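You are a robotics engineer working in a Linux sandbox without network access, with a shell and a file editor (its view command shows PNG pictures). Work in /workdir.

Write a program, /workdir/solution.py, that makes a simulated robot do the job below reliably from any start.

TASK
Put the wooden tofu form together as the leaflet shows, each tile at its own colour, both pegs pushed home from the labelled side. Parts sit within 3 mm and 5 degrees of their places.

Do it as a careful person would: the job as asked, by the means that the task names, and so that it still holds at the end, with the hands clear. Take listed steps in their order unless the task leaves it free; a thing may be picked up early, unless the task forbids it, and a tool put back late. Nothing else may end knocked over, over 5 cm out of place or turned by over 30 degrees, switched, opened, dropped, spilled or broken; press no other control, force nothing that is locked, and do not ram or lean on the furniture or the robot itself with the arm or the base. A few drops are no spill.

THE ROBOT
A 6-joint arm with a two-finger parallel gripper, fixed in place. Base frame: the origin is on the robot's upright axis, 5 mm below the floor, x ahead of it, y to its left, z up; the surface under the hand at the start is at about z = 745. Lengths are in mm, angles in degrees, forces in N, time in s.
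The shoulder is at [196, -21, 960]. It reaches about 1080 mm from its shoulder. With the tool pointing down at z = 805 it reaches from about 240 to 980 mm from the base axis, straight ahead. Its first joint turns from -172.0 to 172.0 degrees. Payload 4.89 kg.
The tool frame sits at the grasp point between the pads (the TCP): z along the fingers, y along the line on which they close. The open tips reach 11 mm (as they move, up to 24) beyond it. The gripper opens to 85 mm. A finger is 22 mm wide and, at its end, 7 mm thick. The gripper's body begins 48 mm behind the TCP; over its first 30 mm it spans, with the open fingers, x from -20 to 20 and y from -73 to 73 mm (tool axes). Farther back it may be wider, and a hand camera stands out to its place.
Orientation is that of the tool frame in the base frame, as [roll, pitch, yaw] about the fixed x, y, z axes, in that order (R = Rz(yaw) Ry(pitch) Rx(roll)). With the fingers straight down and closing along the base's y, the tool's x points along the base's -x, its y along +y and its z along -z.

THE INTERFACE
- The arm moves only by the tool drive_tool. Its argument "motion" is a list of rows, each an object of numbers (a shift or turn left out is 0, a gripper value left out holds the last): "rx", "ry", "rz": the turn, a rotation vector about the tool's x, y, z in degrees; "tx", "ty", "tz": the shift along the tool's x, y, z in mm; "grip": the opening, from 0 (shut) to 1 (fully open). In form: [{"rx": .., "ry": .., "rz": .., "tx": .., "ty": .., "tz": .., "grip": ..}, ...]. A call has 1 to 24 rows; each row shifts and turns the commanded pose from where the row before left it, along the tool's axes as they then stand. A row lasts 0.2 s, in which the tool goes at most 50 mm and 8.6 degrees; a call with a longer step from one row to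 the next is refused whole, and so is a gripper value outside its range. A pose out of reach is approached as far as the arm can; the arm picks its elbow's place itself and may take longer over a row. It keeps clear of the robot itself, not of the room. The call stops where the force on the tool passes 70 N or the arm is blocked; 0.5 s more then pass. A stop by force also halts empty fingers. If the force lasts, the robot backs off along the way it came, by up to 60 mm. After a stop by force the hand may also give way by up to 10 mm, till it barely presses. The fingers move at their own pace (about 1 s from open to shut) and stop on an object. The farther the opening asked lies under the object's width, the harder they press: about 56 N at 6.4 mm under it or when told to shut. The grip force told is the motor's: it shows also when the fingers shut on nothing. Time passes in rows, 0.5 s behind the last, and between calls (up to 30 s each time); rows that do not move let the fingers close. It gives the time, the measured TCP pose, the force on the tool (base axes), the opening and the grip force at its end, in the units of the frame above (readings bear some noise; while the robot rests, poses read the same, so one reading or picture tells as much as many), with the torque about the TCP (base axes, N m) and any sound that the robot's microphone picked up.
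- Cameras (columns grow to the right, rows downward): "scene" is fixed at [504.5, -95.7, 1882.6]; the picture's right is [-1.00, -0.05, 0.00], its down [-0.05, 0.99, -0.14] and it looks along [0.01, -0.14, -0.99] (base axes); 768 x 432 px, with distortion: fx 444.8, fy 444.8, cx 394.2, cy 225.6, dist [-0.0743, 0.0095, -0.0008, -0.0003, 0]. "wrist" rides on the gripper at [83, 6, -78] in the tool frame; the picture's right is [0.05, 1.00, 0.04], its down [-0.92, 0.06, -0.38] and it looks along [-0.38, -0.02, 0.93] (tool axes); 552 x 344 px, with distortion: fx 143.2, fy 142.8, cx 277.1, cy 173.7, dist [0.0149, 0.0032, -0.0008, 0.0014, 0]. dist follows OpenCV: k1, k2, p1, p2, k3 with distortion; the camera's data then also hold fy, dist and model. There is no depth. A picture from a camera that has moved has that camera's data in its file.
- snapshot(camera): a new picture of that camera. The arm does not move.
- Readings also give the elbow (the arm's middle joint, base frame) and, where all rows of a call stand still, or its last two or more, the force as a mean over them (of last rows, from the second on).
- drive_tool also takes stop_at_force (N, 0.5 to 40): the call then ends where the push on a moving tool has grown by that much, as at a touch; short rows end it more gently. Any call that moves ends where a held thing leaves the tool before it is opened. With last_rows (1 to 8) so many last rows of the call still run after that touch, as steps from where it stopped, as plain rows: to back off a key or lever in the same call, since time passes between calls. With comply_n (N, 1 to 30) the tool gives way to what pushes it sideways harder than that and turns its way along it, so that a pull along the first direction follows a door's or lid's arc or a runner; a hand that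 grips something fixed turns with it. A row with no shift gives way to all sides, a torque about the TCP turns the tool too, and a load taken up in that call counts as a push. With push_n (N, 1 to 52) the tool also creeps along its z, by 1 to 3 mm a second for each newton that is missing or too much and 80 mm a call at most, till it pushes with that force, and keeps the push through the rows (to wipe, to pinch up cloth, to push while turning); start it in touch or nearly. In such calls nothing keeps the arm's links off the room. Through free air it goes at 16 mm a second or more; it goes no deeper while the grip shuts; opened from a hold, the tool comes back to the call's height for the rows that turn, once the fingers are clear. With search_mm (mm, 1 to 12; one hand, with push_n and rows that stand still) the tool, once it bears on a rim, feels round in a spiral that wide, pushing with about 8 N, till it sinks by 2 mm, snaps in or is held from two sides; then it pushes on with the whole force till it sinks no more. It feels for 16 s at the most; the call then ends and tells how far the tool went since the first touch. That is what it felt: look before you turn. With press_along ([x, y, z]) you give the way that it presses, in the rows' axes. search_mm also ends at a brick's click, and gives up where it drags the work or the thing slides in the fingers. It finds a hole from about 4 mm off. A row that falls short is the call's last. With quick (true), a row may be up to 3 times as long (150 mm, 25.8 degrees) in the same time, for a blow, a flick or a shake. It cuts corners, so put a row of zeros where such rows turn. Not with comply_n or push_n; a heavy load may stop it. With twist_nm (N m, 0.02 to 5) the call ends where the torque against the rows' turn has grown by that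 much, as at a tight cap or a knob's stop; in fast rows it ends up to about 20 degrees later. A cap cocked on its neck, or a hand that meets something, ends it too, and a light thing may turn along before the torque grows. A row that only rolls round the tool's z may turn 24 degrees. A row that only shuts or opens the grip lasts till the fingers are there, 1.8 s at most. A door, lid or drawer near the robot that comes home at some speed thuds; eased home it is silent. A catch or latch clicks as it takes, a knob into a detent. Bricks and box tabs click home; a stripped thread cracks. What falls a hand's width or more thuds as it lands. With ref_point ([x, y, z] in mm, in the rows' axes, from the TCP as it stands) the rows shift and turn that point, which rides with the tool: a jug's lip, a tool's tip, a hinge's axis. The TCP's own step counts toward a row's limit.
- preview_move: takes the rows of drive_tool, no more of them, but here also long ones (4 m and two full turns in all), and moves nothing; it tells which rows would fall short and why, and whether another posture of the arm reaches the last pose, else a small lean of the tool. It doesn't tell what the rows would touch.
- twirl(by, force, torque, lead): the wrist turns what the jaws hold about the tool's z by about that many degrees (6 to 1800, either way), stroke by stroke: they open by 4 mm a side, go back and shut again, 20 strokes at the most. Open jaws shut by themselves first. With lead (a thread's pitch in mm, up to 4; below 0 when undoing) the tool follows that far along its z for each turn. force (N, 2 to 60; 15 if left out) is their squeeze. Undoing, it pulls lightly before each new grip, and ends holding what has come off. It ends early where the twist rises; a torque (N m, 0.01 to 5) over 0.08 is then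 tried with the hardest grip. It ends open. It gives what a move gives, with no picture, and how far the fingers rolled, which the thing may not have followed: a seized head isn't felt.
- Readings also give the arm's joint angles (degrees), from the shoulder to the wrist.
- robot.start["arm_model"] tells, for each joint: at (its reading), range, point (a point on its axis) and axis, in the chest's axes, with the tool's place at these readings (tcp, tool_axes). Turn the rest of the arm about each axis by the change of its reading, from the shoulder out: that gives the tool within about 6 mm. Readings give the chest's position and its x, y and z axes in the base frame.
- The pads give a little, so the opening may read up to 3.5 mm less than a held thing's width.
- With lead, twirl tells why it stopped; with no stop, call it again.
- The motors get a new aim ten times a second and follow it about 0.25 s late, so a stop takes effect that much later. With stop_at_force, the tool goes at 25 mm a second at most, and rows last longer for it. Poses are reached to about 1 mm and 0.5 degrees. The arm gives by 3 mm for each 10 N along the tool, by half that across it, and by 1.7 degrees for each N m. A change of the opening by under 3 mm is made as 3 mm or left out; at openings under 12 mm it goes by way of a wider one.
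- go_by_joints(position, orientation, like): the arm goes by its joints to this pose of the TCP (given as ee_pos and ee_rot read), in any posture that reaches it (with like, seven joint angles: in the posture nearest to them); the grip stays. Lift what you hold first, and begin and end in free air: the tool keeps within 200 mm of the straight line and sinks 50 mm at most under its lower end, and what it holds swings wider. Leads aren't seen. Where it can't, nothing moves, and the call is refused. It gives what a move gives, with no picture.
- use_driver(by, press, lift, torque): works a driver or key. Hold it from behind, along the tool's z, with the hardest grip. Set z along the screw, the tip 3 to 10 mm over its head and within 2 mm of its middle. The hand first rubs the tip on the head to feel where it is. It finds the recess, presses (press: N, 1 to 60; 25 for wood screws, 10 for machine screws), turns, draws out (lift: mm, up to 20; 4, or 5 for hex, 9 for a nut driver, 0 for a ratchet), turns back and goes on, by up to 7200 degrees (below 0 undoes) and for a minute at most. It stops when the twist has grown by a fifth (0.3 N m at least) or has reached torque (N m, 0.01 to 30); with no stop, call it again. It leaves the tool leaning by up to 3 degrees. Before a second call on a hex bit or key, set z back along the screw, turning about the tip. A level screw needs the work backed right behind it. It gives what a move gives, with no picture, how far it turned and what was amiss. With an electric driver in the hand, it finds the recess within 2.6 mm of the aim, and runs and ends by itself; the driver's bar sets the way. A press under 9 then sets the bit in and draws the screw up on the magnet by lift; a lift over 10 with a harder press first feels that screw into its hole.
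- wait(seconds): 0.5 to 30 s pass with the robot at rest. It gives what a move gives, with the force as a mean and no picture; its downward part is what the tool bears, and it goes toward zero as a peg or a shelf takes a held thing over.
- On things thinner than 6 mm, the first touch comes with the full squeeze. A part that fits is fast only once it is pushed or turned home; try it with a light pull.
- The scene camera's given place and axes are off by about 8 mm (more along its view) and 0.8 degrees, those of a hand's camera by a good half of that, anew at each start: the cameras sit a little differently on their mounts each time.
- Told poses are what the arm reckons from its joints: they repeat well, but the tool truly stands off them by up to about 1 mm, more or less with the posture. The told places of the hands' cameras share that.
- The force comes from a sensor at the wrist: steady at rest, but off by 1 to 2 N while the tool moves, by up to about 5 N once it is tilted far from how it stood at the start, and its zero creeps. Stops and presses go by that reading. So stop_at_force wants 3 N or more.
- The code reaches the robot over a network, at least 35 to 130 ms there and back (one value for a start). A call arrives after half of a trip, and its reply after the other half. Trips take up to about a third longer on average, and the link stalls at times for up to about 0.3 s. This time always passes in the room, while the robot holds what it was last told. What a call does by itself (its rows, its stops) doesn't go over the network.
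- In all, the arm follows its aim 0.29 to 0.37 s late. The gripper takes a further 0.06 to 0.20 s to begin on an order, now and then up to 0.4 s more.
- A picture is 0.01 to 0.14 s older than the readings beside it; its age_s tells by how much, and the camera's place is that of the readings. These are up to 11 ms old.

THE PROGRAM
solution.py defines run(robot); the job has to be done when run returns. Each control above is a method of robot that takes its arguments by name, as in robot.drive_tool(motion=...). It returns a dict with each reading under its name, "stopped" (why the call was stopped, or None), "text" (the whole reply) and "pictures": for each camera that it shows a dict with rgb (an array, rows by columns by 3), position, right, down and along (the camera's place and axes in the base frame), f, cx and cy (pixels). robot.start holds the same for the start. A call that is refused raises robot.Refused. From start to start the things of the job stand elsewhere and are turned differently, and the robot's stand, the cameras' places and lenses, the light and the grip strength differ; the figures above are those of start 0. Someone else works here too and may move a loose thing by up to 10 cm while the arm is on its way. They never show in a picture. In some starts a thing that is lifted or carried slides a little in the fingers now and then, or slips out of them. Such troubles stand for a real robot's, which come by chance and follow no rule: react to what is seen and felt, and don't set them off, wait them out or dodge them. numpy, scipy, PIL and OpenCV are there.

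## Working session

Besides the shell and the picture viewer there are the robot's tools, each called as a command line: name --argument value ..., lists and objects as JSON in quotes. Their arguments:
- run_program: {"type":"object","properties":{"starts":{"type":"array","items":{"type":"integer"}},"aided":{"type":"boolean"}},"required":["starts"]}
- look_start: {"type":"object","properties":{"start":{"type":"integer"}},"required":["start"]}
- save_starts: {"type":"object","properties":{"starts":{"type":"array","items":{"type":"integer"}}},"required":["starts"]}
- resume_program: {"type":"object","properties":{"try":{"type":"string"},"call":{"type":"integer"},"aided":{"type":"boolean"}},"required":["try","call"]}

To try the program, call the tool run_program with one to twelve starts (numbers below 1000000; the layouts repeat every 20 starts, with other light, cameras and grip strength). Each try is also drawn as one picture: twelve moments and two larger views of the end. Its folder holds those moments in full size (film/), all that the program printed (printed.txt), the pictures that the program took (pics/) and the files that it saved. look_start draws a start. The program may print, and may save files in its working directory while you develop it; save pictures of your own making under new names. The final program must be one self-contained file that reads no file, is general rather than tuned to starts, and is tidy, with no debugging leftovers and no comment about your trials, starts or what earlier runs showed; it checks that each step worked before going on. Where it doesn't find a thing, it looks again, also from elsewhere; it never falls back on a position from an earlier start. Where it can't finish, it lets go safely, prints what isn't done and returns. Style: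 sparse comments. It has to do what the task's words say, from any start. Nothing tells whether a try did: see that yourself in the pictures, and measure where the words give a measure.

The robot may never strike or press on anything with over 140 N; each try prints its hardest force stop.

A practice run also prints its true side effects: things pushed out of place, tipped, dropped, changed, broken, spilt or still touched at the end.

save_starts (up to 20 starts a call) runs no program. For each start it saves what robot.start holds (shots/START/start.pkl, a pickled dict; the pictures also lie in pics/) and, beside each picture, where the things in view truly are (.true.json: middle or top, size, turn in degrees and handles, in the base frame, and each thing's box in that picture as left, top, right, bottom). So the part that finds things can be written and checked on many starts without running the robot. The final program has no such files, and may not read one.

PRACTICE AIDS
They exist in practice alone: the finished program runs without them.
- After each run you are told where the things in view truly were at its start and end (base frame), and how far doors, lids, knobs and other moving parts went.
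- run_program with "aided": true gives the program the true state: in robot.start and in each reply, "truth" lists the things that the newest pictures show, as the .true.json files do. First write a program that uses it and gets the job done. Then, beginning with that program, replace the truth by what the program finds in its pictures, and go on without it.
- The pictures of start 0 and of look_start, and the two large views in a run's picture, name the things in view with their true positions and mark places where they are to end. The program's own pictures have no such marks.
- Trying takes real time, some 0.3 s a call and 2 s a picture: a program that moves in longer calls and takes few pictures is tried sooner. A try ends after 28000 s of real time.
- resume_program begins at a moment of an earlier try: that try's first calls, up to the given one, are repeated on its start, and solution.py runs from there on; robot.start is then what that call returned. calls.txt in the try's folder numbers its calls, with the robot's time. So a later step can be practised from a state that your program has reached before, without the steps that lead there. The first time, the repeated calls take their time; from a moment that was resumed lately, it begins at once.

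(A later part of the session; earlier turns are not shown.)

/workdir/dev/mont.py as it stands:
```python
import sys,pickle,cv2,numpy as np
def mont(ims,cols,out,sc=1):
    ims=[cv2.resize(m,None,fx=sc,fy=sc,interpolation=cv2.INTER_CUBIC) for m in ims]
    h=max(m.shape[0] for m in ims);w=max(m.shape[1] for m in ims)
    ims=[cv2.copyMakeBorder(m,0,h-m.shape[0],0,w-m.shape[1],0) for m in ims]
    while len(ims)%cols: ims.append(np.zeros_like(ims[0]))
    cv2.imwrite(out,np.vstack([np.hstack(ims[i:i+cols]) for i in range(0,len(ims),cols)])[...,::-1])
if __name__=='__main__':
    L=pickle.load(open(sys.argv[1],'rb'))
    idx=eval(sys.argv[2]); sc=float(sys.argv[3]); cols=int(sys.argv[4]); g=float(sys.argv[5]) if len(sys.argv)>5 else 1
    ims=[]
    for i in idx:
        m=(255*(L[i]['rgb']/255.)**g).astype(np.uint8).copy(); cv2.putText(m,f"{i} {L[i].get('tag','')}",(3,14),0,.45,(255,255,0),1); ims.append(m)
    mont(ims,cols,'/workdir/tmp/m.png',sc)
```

View /workdir/tmp/o.png

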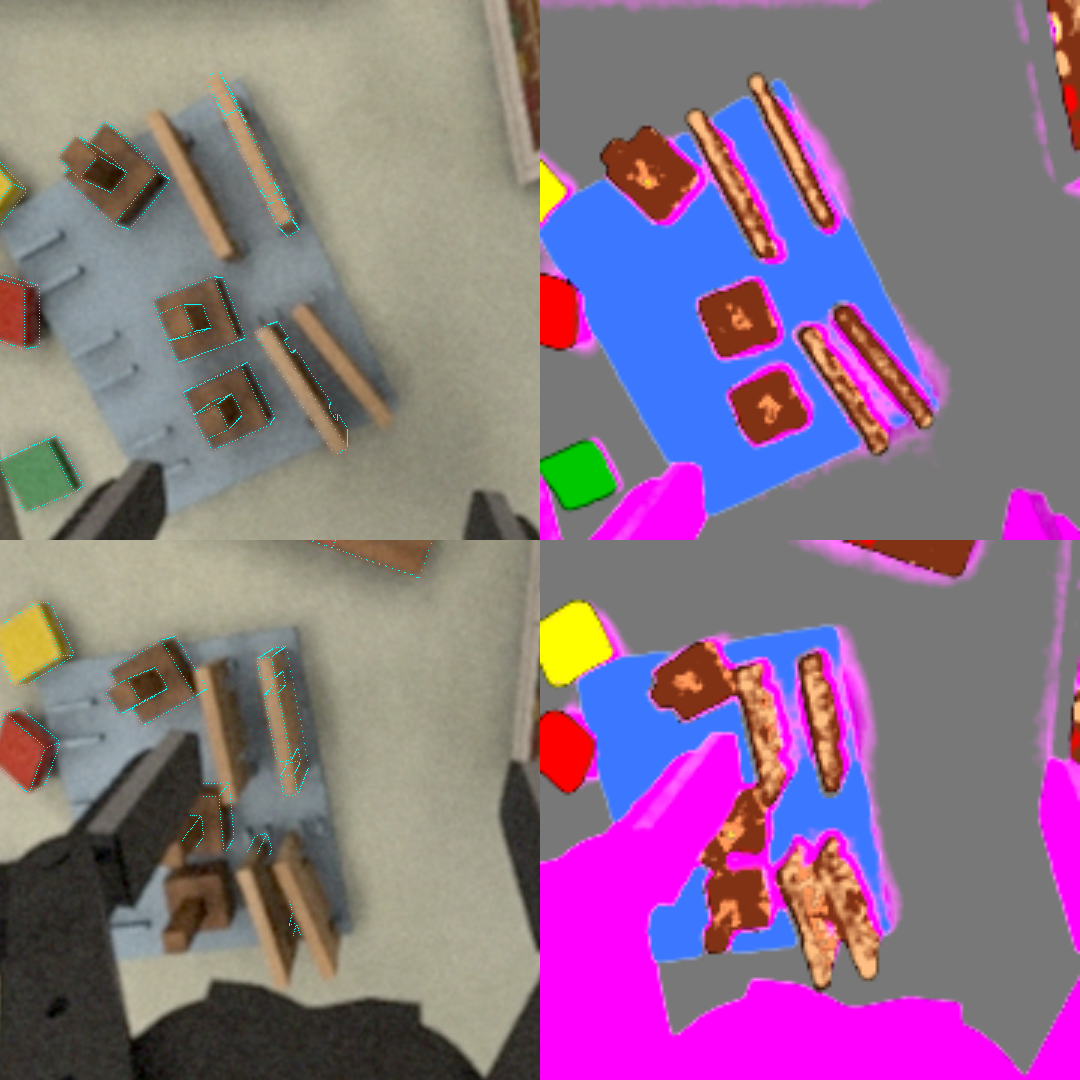

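```bash
cd /workdir && cat src/f_grasp.py
```

```text
# ---------------------------------------------------------------- taking hold

Grasp = collections.namedtuple("Grasp", "cost T width")
Choice = collections.namedtuple("Choice", "cost grasp gap goal")

# Where a part can be pinched to turn it over: a point, the axis across, the width.
PINCHES = {
    "side": [((0, 0, 38), Y, 10), ((0, 0, 39), X, 49), ((0, 0, 25), Z, 50)],
    "cross": [((0, 0, 33), Y, 10), ((0, 1.5, 15), X, 49), ((0, -1.5, 15), X, 49), ((0, 0, 22), Z, 44)],
    "tile": [(Z * 6 + (X + Y - across) * d, across, 48.5) for across in (X, Y) for d in (0, -12, 12)],
    "block": [(Z * z, across, width) for across in (X, Y) for z, width in ((46, 18), (14, 48.5))],
    "bar": [((0, 0, 8), Y, 36), ((0, 9, 8), Z, 16), ((0, -9, 8), Z, 16)],
    "peg": [((0, -19, 10), X, 16), ((0, -19, 9), Z, 18), ((0, 0, 4.5), Y, 56)],
}
# The axes that may point up when a part is put down. The bar is let go half over, and falls flat.
RESTS = {"side": [Z, Y, -Y], "cross": [Z, Y, -Y], "tile": [Z, X, -X, Y, -Y, -Z], "block": [Z, X, -X, Y, -Y],
         "bar": [Z, Z + Y, Z - Y], "peg": [Z, X, -X, Y]}


def grasps(part):
    """Grasps with which a part can be put into the form, in the part's frame."""
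    scale, top = part.shape.scale, part.shape.size[2]
    both, four = (0, 180), (0, 90, 180, 270)
    width, places, depths, yaws, pitches = {
        "side": (10, (0, -12, 12, -60, 60), (20, 13), both, (0, -12, 12, -24, 24)),
        "cross": (10, (0, 35 + 14 / scale), (22, 15), both, (0, -15, 15)),
        "tile": (48.5, (0, -8, 8), (10.5, 7.5, 3.5), four, (0,)),
        "block": (18, (0,), (20,), four, (0, -15, 15)),
        "bar": (36, (-45, -30, -60, 0), (14, 9), both, (0, -12, 12)),
        "peg": (16, (23, -23), (15, 11), (-90, 90), (0, -15, 15, -30)),
    }[part.kind]
    for x, depth, yaw, pitch in itertools.product(places, depths, yaws, pitches):
        if part.kind != "peg" or x * yaw < 0:
            T = turn(Z * yaw) @ shift([x * scale, 0, top - depth * scale]) @ turn(Y * pitch) @ DOWN
            cost = abs(x - places[0]) / 30 + 3 * (depths[0] / depth - 1) + abs(pitch) / 20
            yield Grasp(cost, T @ shift(-Z * tip_reach(width * scale)), width * scale)


def pinches(part):
    """Grasps from all sides, down to a pinch with the pads' corners."""
    scale = part.shape.scale
    for point, across, width in PINCHES[part.kind]:
        for pitch, roll, flip in itertools.product(np.arange(0, 360, 7.5), (0, -10, 10, -20, 20), (0, 180)):
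            T = shift(np.multiply(point, scale)) @ turn(swing(Y, across)) @ turn(Y * pitch) @ turn(X * roll) @ turn(Z * flip)
            if angle(T[:3, 2], -part.T[2, :3]) < (30 if roll else 62):
                for cost, x, depth in ((0, 0, 11), (0.4, 0, 4.5), (0.8, 5, 5), (0.8, -5, 5), (1.6, 8.5, 2.5), (1.6, -8.5, 2.5)):
                    yield Grasp(cost + abs(roll) / 5, T @ shift([x, 0, depth - tip_reach(width * scale)]), width * scale)


def crowding(room):
    return max(0, 4 - room) ** 2 / 2


def between_pads(part):
    """A part in the tool's frame, once the pads have centred and squared it."""
    k = abs(part.T[1, :3]).argmax()
    part = part.at(about(Z * 15, turn(swing(part.T[:3, k], Y * np.sign(part.T[1, k])))) @ part.T)
    return part.at(shift(-Y * part.centre[1]) @ part.T)


class Handler(Bench):
    """Picks parts up and puts them down."""

    def __init__(self, robot):
        super().__init__(robot)
        self.misses = []
        self.slack = 6.0

    def tightness(self, T, gap, bodies):
        """A cost for how near the hand comes to things and to the table."""
        points = np.r_[apply(T, hand_points(round(gap))), self.arm.wrist_points(T)]
        return crowding(min([self.ground.clearance(points) + 2.7] + [b.distance(points) for b in bodies]))

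    def picking(self, part, grasp):
        """The cost of taking a part so, and the opening to come with."""
        arm, T = self.arm, part.T @ grasp.T
        if angle(T[:3, 2], -Z) > 62 or not (arm.reaches(T) and arm.reaches(shift(Z * 65) @ T)):
            return np.inf, 0
        cost, gap = min((self.tightness(T, grasp.width + extra, self.bodies()) + (16 - extra) / 15, grasp.width + extra)
                        for extra in (16, 7, 3.5))
        cost += self.tightness(T, grasp.width, []) + max(0, 40 - arm.posture(T)[1]) / 20
        for missed in self.misses:
            same_way = abs(missed[:3, 1] @ T[:3, 1]) > 0.95 and norm(missed[:2, 3] - T[:2, 3]) < 12
            cost += 6 * (same_way and T[2, 3] < missed[2, 3] + 1)
        return cost, gap

    def choose(self, part, options):
        """The cheapest of the (cost, grasp, goal) options that suits both picking and placing, or None."""
        arm, picks, found = self.arm, {}, []
        things = [b.at(shift(-Z * 4) @ b.T) for b in self.bodies(part)]
        for cost, grasp, goal in sorted(options, key=lambda o: o[0]) + [(30, None, None)]:
            while found and found[0].cost <= min(cost, 30):
                best = found.pop(0)
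                path = [arm.aim]
                for T in (part.T @ best.grasp.T, best.goal @ best.grasp.T):
                    here = self.raised(path[-1])
                    path += [here, *arm.arc(here, self.raised(T), 400, 70), T]
                if arm.can_follow(path[1:]):
                    return best
                note("  preview refused", best.cost)
            if cost >= 30:
                return None
            if id(grasp) not in picks:
                picks[id(grasp)] = self.picking(part, grasp)
            (picking, gap), T = picks[id(grasp)], goal @ grasp.T
            if picking < 30 and arm.reaches(T) and arm.reaches(shift(Z * (self.table + TRAVEL - part.at(goal).foot)) @ T):
                cost += picking + abs(arm.posture(T)[2]) / 400 + self.tightness(T, grasp.width + 5, things)
                found = sorted(found + [Choice(cost, grasp, gap, goal)], key=lambda c: c.cost)

    def ways_to_turn(self, part):
        """Options for putting a part down on a free spot, nearer to upright than it lies now."""
        spot = self.free_spot(part)
        way = heading(spot - self.arm.shoulder)
        rests = [part.at(turn(X * 180 if up[2] < 0 else swing(up, Z))) for up in RESTS[part.kind]]
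        for grasp, rest in itertools.product(pinches(part), rests):
            leans = [angle((b.T @ grasp.T)[:3, 2], -Z) for b in (part, rest)]
            off_upright = angle(rest.T[:3, 2], Z)
            if leans[1] < 62 and off_upright < angle(part.up, Z) + 1:
                lying = shift(-np.r_[rest.centre[:2], rest.foot]) @ rest.T
                drop = max(0, 1 - apply(lying @ grasp.T, hand_points(round(grasp.width)))[:, 2].min())
                cost = grasp.cost + off_upright / 12 + sum(np.square(leans)) / 2500 + 0.3 * drop
                for yaw in range(0, 360, 45) if drop < 9 else ():
                    goal = shift(spot + Z * drop) @ turn(Z * (way + yaw)) @ lying
                    yield cost + 0.5 * (1 - (turn(Z * yaw) @ lying @ grasp.T)[0, 2]), grasp, goal

    def pick(self, part, views, choice):
        arm, grasp = self.arm, choice.grasp
        self.go(shift(Z * 35) @ part.T @ grasp.T, choice.gap)
        view = arm.picture()
        seen = refine(part, views + [view], self.bodies(part), (4, 3))
        note("  pre-grasp", match(seen, [view], self.bodies(part)), seen)
        if match(seen, [view], self.bodies(part)) < 0.5 or seen.score < 0.6:
            raise Setback("it is no longer where it was")
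        part.T = seen.T
        target = part.T @ grasp.T
        above = shift(part.T[:3, :3] @ part.up * 28) @ target
        self.move(above, 20, stop_at_force=4)
        self.move(target, 3, stop_at_force=4)
        self.misses.append(arm.tool)
        note("  at grasp", unscrew(inv(target) @ arm.tool))
        there = norm(arm.tool[:3, 3] - target[:3, 3]) < 2.5
        if there:
            arm.grip(0)
        note("  gap", arm.gap, grasp.width, arm.reply["finger_force"], arm.force)
        if not (there and -4.5 < arm.gap - grasp.width < 1.5):
            if arm.gap < 3:
                self.loose.remove(part)
                self.lost = part.centre
            arm.grip(choice.gap)
            self.move(above, 6)
            raise Setback("the fingers didn't close on it" if there else "the fingers met something beside it")
        self.loose.remove(part)
        self.held = between_pads(part.at(inv(arm.tool) @ part.T))
        self.width, self.slack = grasp.width, min(6, choice.gap - grasp.width)
        if self.move(shift(Z * (45 if self.on_form(part) else 15)) @ arm.aim, 4, stop_at_force=6):
            self.move(target, 4, stop_at_force=12)
            self.let_go()
            self.misses.append(target)
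            self.lost = part.centre
            raise Setback("it is caught")
        self.misses = []
        self.move(shift(Z * 65) @ target, 15)

    def refit_held(self, view):
        """Measures how the part sits in the fingers, where its weight may have made it slide or tip."""
        hand, held = [view.from_hand()], self.held
        others = [b.at(inv(view.tool) @ b.T) for b in self.form()]
        pads = Z * (tip_reach(view.gap) - 8)
        down = unit(-view.tool[2, :3] * [1, 0, 1])
        lever = np.cross(held.centre - pads, down)[1]
        options = dict(others=others, resting=False, pivot=pads)
        self.held = fit(held, hand, [0.5, 0.5, 0.02, 0.02, 0.02, 0.4], **options)
        if held.kind == "peg":  # its height is found by touch
            return
        fits = {self.held: 0.16}
        for drop in (3, 4.5, 6, 8, 10.5):
            slips = [(shift(down * drop), [0.3, 0.5, 1, 0.02, 0.2, 0.4])]
            if abs(lever) > 15:
                slips.append((about(pads, turn(Y * np.degrees(drop / lever))), [0.3, 0.5, 0.2, 0.02, 2, 0.4]))
            for slip, spread in slips:
                part = fit(held.at(slip @ held.T), hand, spread, **options)
                if (part.centre - held.centre) @ down > 2:
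                    fits[part] = 0.11
        for coarse in ((8, 5), (24, 16, 10, 6)):
            part = fit(held, hand, [8, 0.5, 8, 0.02, 12, 0.4], coarse=coarse, fine=(5, 4, 3, 2, 2), **options)
            if apart(part.T, held.T) > 4:
                fits[part] = 0
        self.held = max(fits, key=lambda b: agreement(b, hand, others, False) + fits[b])
        note("  held", fits[self.held], agreement(next(iter(fits)), hand, others, False), agreement(self.held, hand, others, False), unscrew(about(-pads, self.held.T @ inv(held.T)))[[0, 1, 2, 4, 5]])

    def let_go(self):
        self.held = None
        self.arm.grip(self.width + self.slack)
        self.move(self.arm.aim @ shift(-Z * 28), 4)

    def put_down(self, goal=None):
        """Puts the held part on the table; if no pose is given, on a free spot and as it hangs."""
        arm = self.arm
        if goal is None:
            part = self.carried(arm.tool)[0].levelled()
            goal = shift(self.free_spot(part) - np.r_[part.centre[:2], part.foot]) @ part.T
        self.travel(goal @ inv(self.held.T))
        self.refit_held(arm.picture())
        T = goal @ inv(self.held.T)
        self.go(shift(Z * 14) @ T)
        self.move(shift(-Z * 5) @ T, 1.3, stop_at_force=3.5)
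        part = self.carried(arm.tool)[0]
        note("  put down", part.foot - self.table, part.up, part.tilt, arm.force)
        part.score = 0.7
        self.loose.append(part)
        self.let_go()

    def pattern_up(self):
        """Whether the held tile's upper face bears the pattern. A faint one is looked at in changing light."""
        arm, total, best = self.arm, 0, 0
        spot = self.free_spot(self.carried(arm.tool)[0])
        for way in (None, -100, -50, 0, 50, 100):
            if way is not None:
                self.travel(shift(spot) @ turn(Z * (heading(spot - arm.shoulder) + way)) @ DOWN)
            view = arm.picture()
            self.refit_held(view)
            lines = relief(self.held, view.from_hand())
            total = total + lines / lines.std()
            best = max(best, standout(lines) / 1.2, standout(total))
            note("  relief", standout(lines), standout(total))
            if best > 6:
                break
        if best > min(4.8, self.held.relief_below):
            return True
        self.held = self.held.turned(X * 180)
        self.held.relief_below = best if self.held.relief_below == np.inf else 0
        return False
```

```bash
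cd /workdir && cat src/e_bench.py
```

```text
# ---------------------------------------------------------------- the bench

KIT = ([("bar", None, 1), ("side", None, 2), ("cross", None, 4), ("block", None, 3), ("peg", None, 2)]
       + [("tile", colour, 1) for colour in TILE_COLOURS])
TABLE_ABOUT = 745.0
TRAVEL = 160.0


class Missing(Setback):
    pass


def note(*words):
    pass


def alike(a, b):
    return a.kind == b.kind and a.colour == b.colour


class Bench:
    """Knows where things are, and takes the hand about among them."""

    def __init__(self, robot):
        self.arm = Arm(robot)
        self.table = TABLE_ABOUT
        self.base = self.ground = self.held = self.lost = None
        self.width = 0.0
        self.loose, self.slots, self.shapes = [], [], {}

    @property
    def scale(self):
        return self.base.shape.scale

    def form(self):
        return [self.base] + [s.part.at(self.base.T @ s.seat) for s in self.slots if s.filled] if self.base else []

    def bodies(self, but=None):
        return self.form() + [b for b in self.loose if b is not but]

    def on_form(self, part):
        return (abs(apply(inv(self.base.T), part.centre)) < self.base.shape.size / 2)[:2].all()

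    def carried(self, tool):
        return [self.held.at(tool @ self.held.T)] if self.held else []

    def raised(self, T):
        """The pose above T at which the hand and its load pass over everything."""
        lowest = min([apply(T, hand_points(20))[:, 2].min()] + [b.foot for b in self.carried(T)])
        return self.arm.within_reach(shift(Z * max(0, self.table + TRAVEL - lowest)) @ T)

    def drive(self, path, **options):
        stopped = self.arm.follow(path, **options)
        if self.held and stopped and "as much as was asked" not in stopped:
            note("stopped:", stopped)
            self.arm.rest()
        if self.held and self.arm.gap < self.width - 5:
            self.held, self.lost = None, self.arm.tool[:3, 3]
            raise Setback("it slipped out of the fingers")
        return stopped

    def move(self, T, step=45, **options):
        return self.drive(self.arm.line(self.arm.aim, T, step), **options)

    def travel(self, T, gap=None):
        """Up, and across at travel height till above T. Tells whether the arm got there."""
        arm = self.arm
        here, there = self.raised(arm.aim), self.raised(T)
        if self.drive(arm.line(arm.aim, here, 25) + arm.arc(here, there, 35 if self.held else 45)):
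            raise Setback("the arm was stopped on its way")
        if gap is not None and abs(gap - arm.gap) > 1:
            arm.grip(gap)
        return apart(arm.tool, there) < 8

    def go(self, T, gap=None):
        """Travels, and comes down while feeling for anything in the way."""
        if self.travel(T, gap) and self.move(T, 20, stop_at_force=6):
            raise Setback("the hand met something on its way down")
        if apart(self.arm.tool, T) > 4:
            raise Setback("the arm doesn't reach there")

    def look(self, point, distance, way, dip):
        """A picture of a point from travel height or above; way is measured from the arm's heading."""
        T = self.arm.facing(point, distance, heading(point - self.arm.shoulder) + way, dip)
        self.travel(T, None if self.held else OPEN)
        return self.arm.picture()

    def look_round(self, point, count=2, distance=230):
        side = 90 if wrap(heading(-self.arm.aim[:3, 0]) - heading(point - self.arm.shoulder)) > 0 else -90
        outward = unit((point - self.arm.shoulder) * [1, 1, 0])
        across = np.cross(Z, outward) * np.sign(side)
        spots = [(-85, 0, 70), (60, 30, 85), (0, -90, 75), (-30, 100, 88)]
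        return [self.look(point + a * outward + b * across, distance, side, dip) for a, b, dip in spots[:count]]

    def on_table(self, way, radius):
        return np.r_[self.arm.shoulder[:2], self.table] + turn(Z * way)[:3, 0] * radius

    def sweep(self, middle, again=0):
        """Pictures of the whole work area, from other places each time."""
        way = heading(middle - self.arm.shoulder)
        spots = [(480, a) for a in range(-60, 55, 22)] + [(760, a) for a in range(40, -50, -17)]
        return [self.look(self.on_table(way + a, r + (0, -90, 50)[again % 3]), 340, 90 if again % 2 else -90, 86)
                for r, a in spots]

    def find_base(self):
        """Finds the base, and on it measures the kit's scale and the hand camera's true place."""
        arm = self.arm
        scene = View(arm.robot.start["pictures"]["scene"], Lens())
        scene.lens.learn([scene])
        hint = detect_base([scene], arm.shoulder, 1000, self.table, (1.0,))
        start = heading(arm.tool[:3, 3] - arm.shoulder)
        ways = [heading(hint.centre - arm.shoulder)] if hint and hint.score > 0.9 else []
        ways += [start / 2, start / 2 - 45, start / 2 + 45] * 3
        for _ in range(9):
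            way = ways.pop(0)
            views = [self.look(self.on_table(way + a, r), 360, -90, 86)
                     for r, a in ((500, -22), (500, 0), (500, 22), (720, 12), (720, -12))]
            arm.lens.learn(views)
            base = detect_base(views, arm.shoulder, 1000, self.table, (0.94, 1.0, 1.06))
            note("base", way, hint and hint.score, base and base.score)
            if not base or base.score < 1.3:
                continue
            ways.insert(0, heading(base.centre - arm.shoulder))
            close = [self.look(apply(base.T, [x, 0, 40]), distance, turned, dip) for x, distance, turned, dip in
                     ((-50, 230, -150, 70), (50, 260, -85, 55), (-60, 230, -10, 85), (0, 270, 0, 50),
                      (-40, 260, 70, 55), (50, 230, 140, 70))]
            views = self.sweep(base.centre)
            arm.lens.learn(views)
            base = fit(base, close, FLAT * [1, 1, 3, 1, 1, 1], coarse=(14, 10, 6, 4, 3), calibrate=True)
            far = [v for v in best_views(base.centre, views, 6) if match(base, [v]) > 0.3]
            base = fit(base, close + far, FLAT, fine=(3, 2, 2, 1.5), calibrate=True)
            note("calibrated", base.score, len(far), base.shape.scale * 290, base.foot, unscrew(arm.lens.fix), ways[0])
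            if base.score > 0.7 and len(far) > 2 and match(base, close[-1:]) > 0.6:
                self.base, self.table = base, base.foot
                self.shapes = {kind: Shape(kind, self.scale) for kind in DRAWINGS}
                return views + close
            arm.lens.fix = np.eye(4)
        raise Setback("the base was not found")

    def take_stock(self, plan, heights=(0, TRAY, 2 * TRAY)):
        """Adds the parts that the plan's views show and that aren't surely accounted for."""
        floors = self.table + np.multiply(heights, self.scale)
        for fallen, least in ((False, 0.8), (True, 0.62)):
            for kind, colour, count in KIT:
                model = Body(self.shapes[kind], np.eye(4), colour)
                count -= sum(alike(b, model) for b in self.form() + self.carried(np.eye(4)))
                sure = [b for b in self.loose if b.score > 0.74]
                missing = count - sum(alike(b, model) for b in sure)
                if missing > 0:
                    new = detect(plan, model, floors, missing, self.form() + sure, fallen, least)
                    self.loose = [b for b in self.loose if not overlaps(b, [n for n in new if n.score > b.score])]
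                    self.loose += [b for b in new if not overlaps(b, self.loose)]
                    for extra in sorted((b for b in self.loose if alike(b, model)), key=lambda b: -b.score)[count:]:
                        if extra.score < 0.55:
                            self.loose.remove(extra)
                    note("stock", fallen, *[w for b in new for w in (b.kind, b.score, b.up, b)]) if new and (fallen or len(plan.views) < 9) else 0

    def review(self, views, spot, heights=(0, TRAY, 2 * TRAY)):
        """Brings what is known of the parts round a spot up to date."""
        for body in sorted(self.loose, key=lambda b: norm(b.centre - spot)):
            distance = norm(body.centre - spot)
            if distance < 110 + body.shape.size[0] / 2 and (distance < 1 or in_sight(body, views, self.bodies(body)) > 0.6):
                seen = refine_any_way(body, views, self.bodies(body))
                body.score = seen.score
                if seen.score > 0.6:
                    body.T = seen.T
                elif seen.score < 0.35:
                    self.loose.remove(body)
        self.take_stock(Plan(views, spot, 280), heights)

    def refit_base(self, views):
        """Follows the base's small shifts. False if it isn't about where it was."""
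        others = self.form()[1:] + self.loose + self.carried(views[-1].tool)
        spread = [10, 10, 0.3, 0.02, 0.02, 5]
        fits = [fit(self.base, views, spread, others, coarse) for coarse in ((), (6, 4), (18, 12, 8, 5, 3))]
        base = max(fits, key=lambda b: agreement(b, views, others) - 0.01 * norm(b.centre - self.base.centre) ** 0.5)
        note("  base", base.score, agreement(base, views, others), unscrew(inv(self.base.T) @ base.T)[[0, 1, 2, 5]])
        found = base.score > 0.55 and agreement(base, views, others) > 0.52
        if found:
            self.base = base
        return found

    def find_base_again(self):
        """Looks for a base that has been moved, with whatever is on it."""
        old = self.base
        for distance in (300, 360, 260):
            views = self.look_round(old.centre, 4, distance)
            plan = Plan(views, old.centre, 330, cell=4.0)
            for colour in ("warm", "dark"):
                for guess in plan.guesses(Body(old.shape, np.eye(4), colour), self.table, 3):
                    flipped = guess.T[:3, 0] @ old.T[:3, 0] < 0
                    self.base = old.at(guess.T @ turn(Z * 180 * flipped))
                    self.refit_base(views)
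                    if self.refit_base(views):
                        return
        self.base = old
        raise Setback("the base was not found again")

    def find_part(self, model, ease):
        """The easiest loose part like the model, seen afresh, and the views of it."""
        sweeps = 0
        for _ in range(8):
            choice = [b for b in self.loose if alike(b, model) and b.score > 0.6]
            if self.lost is not None:
                spot, self.lost = np.r_[self.lost[:2], self.table + 20], None
                views = self.look_round(spot, 4, 280)
                on_form = norm(spot - self.base.centre) < 260
                if on_form:
                    self.refit_base(views)
                self.review(views, spot, (0, 8, 16) + (26, 38, 52, 70, 90, 106) * int(on_form))
            elif choice:
                part = max(choice, key=ease)
                views = self.look_round(part.centre)
                self.review(views, part.centre)
                note("  seen", part.score, part.up, part.tilt, part.foot - self.table, part)
                if part in self.loose:
                    if part.score > 0.68:
                        return part, views
                    part.score = min(part.score, 0.5)
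            else:
                sweeps += 1
                self.take_stock(Plan(self.sweep(self.base.centre, sweeps), self.base.centre, 750))
                if sweeps == 2:
                    self.lost = self.base.centre
        raise Missing("it was not found")

    def free_spot(self, part):
        """A bare place on the table for a part, with room for the hand round it."""
        middle = heading(self.base.centre - self.arm.shoulder)
        spots = np.array([self.on_table(middle + a, r) for a in range(-60, 61, 2) for r in range(460, 801, 20)])
        things = np.concatenate([apply(b.T, b.shape.skin[::7]) for b in self.bodies(part)])
        room = np.minimum(self.ground.room(spots), norm(spots[:, None, :2] - things[:, :2], axis=2).min(1))
        needed = part.shape.size.max() / 2 + 60
        return spots[np.argmax(np.minimum(room, needed) + 0.1 * np.minimum(room, 160) - 0.05 * norm(spots - part.centre, axis=1))]
```

```bash
cd /workdir && RAW=1 SC=1 C=2 python3 dev/ld.py 016_start3 61 62 63 75 && sed -n 1,68p runs/016_start3/notes.txt | cut -c1-180 | grep -v "feel\|aligned\|  base"
```

```text
15s p4 base -27.39 1.44 2.38
68s p22 calibrated 0.93 5 281.27 739.28 [ 0.53 -4.24 8.86 -0.02 0.26 0.07] -27.27
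68s p22 stock ba95 si97 si98 cr91 cr92 cr94 cr89 bl100 bl96 bl98 pe100 pe98 ti98 ti100 ti99
68s p22 mould side
88s p24   seen 0.98 [-0. 0. 1.] 0.01 8.04 [vs truth [-0.6 0.21 1.57] y0.1 t0/0]
88s p24   plan 0.20 25.70 [ 0. 0. 53.4] 0.00
100s p25   pre-grasp 0.99 [vs truth [-0.28 0.15 1.53] y0.1 t0/0]
104s p25   at grasp [-0.96 -1.14 -0.02 -0.09 0.2 0.08]
106s p25   gap 9.60 9.70 66.70 [ 0.68 0.41 -0.21]
110s p25 SOUND heard: thud
112s p25 stopped: stopped in row 9: the held thing left the tool; the commanded pose is now the measured one
114s p25   insert: it slipped out of the fingers
114s p25 PRINT mould side: it slipped out of the fingers
114s p25 mould side
125s p29 stock True side 0.90 [-0. 1. -0.] [vs truth [-0.25 0.02 1.13] y-0.1 t7/90]
136s p31   seen 0.98 [-0. -0. 1.] 0.01 8.63 [vs truth [-0.33 -0.11 2.17] y0.0 t0/0]
136s p31   plan 0.20 25.70 [ 0. 0. 53.4] 0.00
145s p32   pre-grasp 0.99 [vs truth [-0.11 -0.09 2.17] y0.1 t0/0]
150s p32   at grasp [-0.42 -0.58 -0.18 0.1 0.18 0.06]
152s p32   gap 9.60 9.70 66.80 [0.41 0. 0.9 ]
159s p33   held 0.16 0.90 0.90 [-0.59 -0.2 0. 0. 0. ]
167s p34   held 0.16 0.93 0.93 [ 0.01 -0.01 0. 0. 0.01]
188s p34   seated [-0.16 1.09 0.17] [-0.16 0.59 -0.05] [0.1 0.2 0.7] [ 0.06 -0.06 0. ]
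199s p36   merits [1.86 1.76]
199s p36   inspect 0.85 [ 0.01 -0.12 -0.12 -0.45 -0.09 -0.01] [vs truth [ 0.15 -0.09 1.03] y-0.5 t0/0]
199s p36 mould side
203s p38   seen 0.92 [-0. 1. -0.] 7.25 -0.13 [vs truth [-0.25 0.63 1.48] y-0.2 t7/90]
203s p38   detour 8.68 64.49 [ 0. 16.45 24.25 90. 0. 0. ] [(7.0), (0.0)] [0. 1. 0.] [ 530.12 -223.66 744.87]
219s p39   pre-grasp 0.93 [vs truth [-0.26 0.51 1.56] y-0.2 t7/90]
224s p39   at grasp [ 0.43 0.61 0.03 -0.19 0.21 0.08]
226s p39   gap 48.50 48.49 63.20 [ 0.2 -0.09 0.42]
234s p40   held 0.11 0.40 0.91 [ 0.41 -0.11 3.72 0.22 -0.03]
245s p40   put down 0.72 [0. 1. 0.] 0.12 [ 0.1 -0.3 0.1]
249s p40 mould side
258s p42   seen 0.96 [-0. 1. 0.] 0.01 0.03 [vs truth [-0.36 0.06 1.17] y0.3 t0/90]
258s p42   detour 8.86 51.02 [ -0. 19.95 42.42 95.85 95.85 -47.27] [(37.0), (53.0)] [0. 0. 1.] [ 539.51 -201.31 739.77]
275s p43   pre-grasp 0.99 [vs truth [-0.07 -0.01 1.29] y0.3 t0/90]
280s p43   at grasp [ 1. -0.71 -0.45 0.12 -0.1 0.21]
282s p43   gap 47.50 47.52 63.50 [ 1.53 -0.01 1.55]
292s p44   held 0.16 0.91 0.91 [-0.25 -0.09 -0. -0. -0.08]
304s p44   put down 0.00 [ 0. -0. 1.] 0.23 [ 1.3 0.5 -0.4]
307s p44 mould side
316s p46   seen 0.99 [0. 0. 1.] 0.00 -0.30 [vs truth [-1.02 0.25 0.23] y-0.6 t0/0]
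316s p46   plan 0.19 25.70 [ 0. 0. 53.4] 0.00
329s p47   pre-grasp 0.98 [vs truth [-0.89 0.16 0.33] y-0.5 t0/0]
333s p47   at grasp [-0.31 0.25 0.48 0.2 0.11 0.1 ]
335s p47   gap 9.60 9.70 66.70 [-0.35 0.53 0.5 ]
341s p48   held 0.16 0.85 0.85 [-0.63 -0.14 -0. -0. -0.01]
349s p49   held 0.16 0.91 0.91 [-0.02 -0.04 -0. -0. 0. ]
365s p49   seated [-0.03 0.26 0.07] [-0.03 -0.21 -0. ] [-0.4 0. 0.6] [-0.06 0. -0.03]
375s p51   merits [1.94 1.83]
375s p51   inspect 0.90 [-0.36 0.09 -0.04 0.43 -0.03 0.05] [vs truth [0. 0.57 1. ] y-0.4 t0/0]
375s p51 green tile
```

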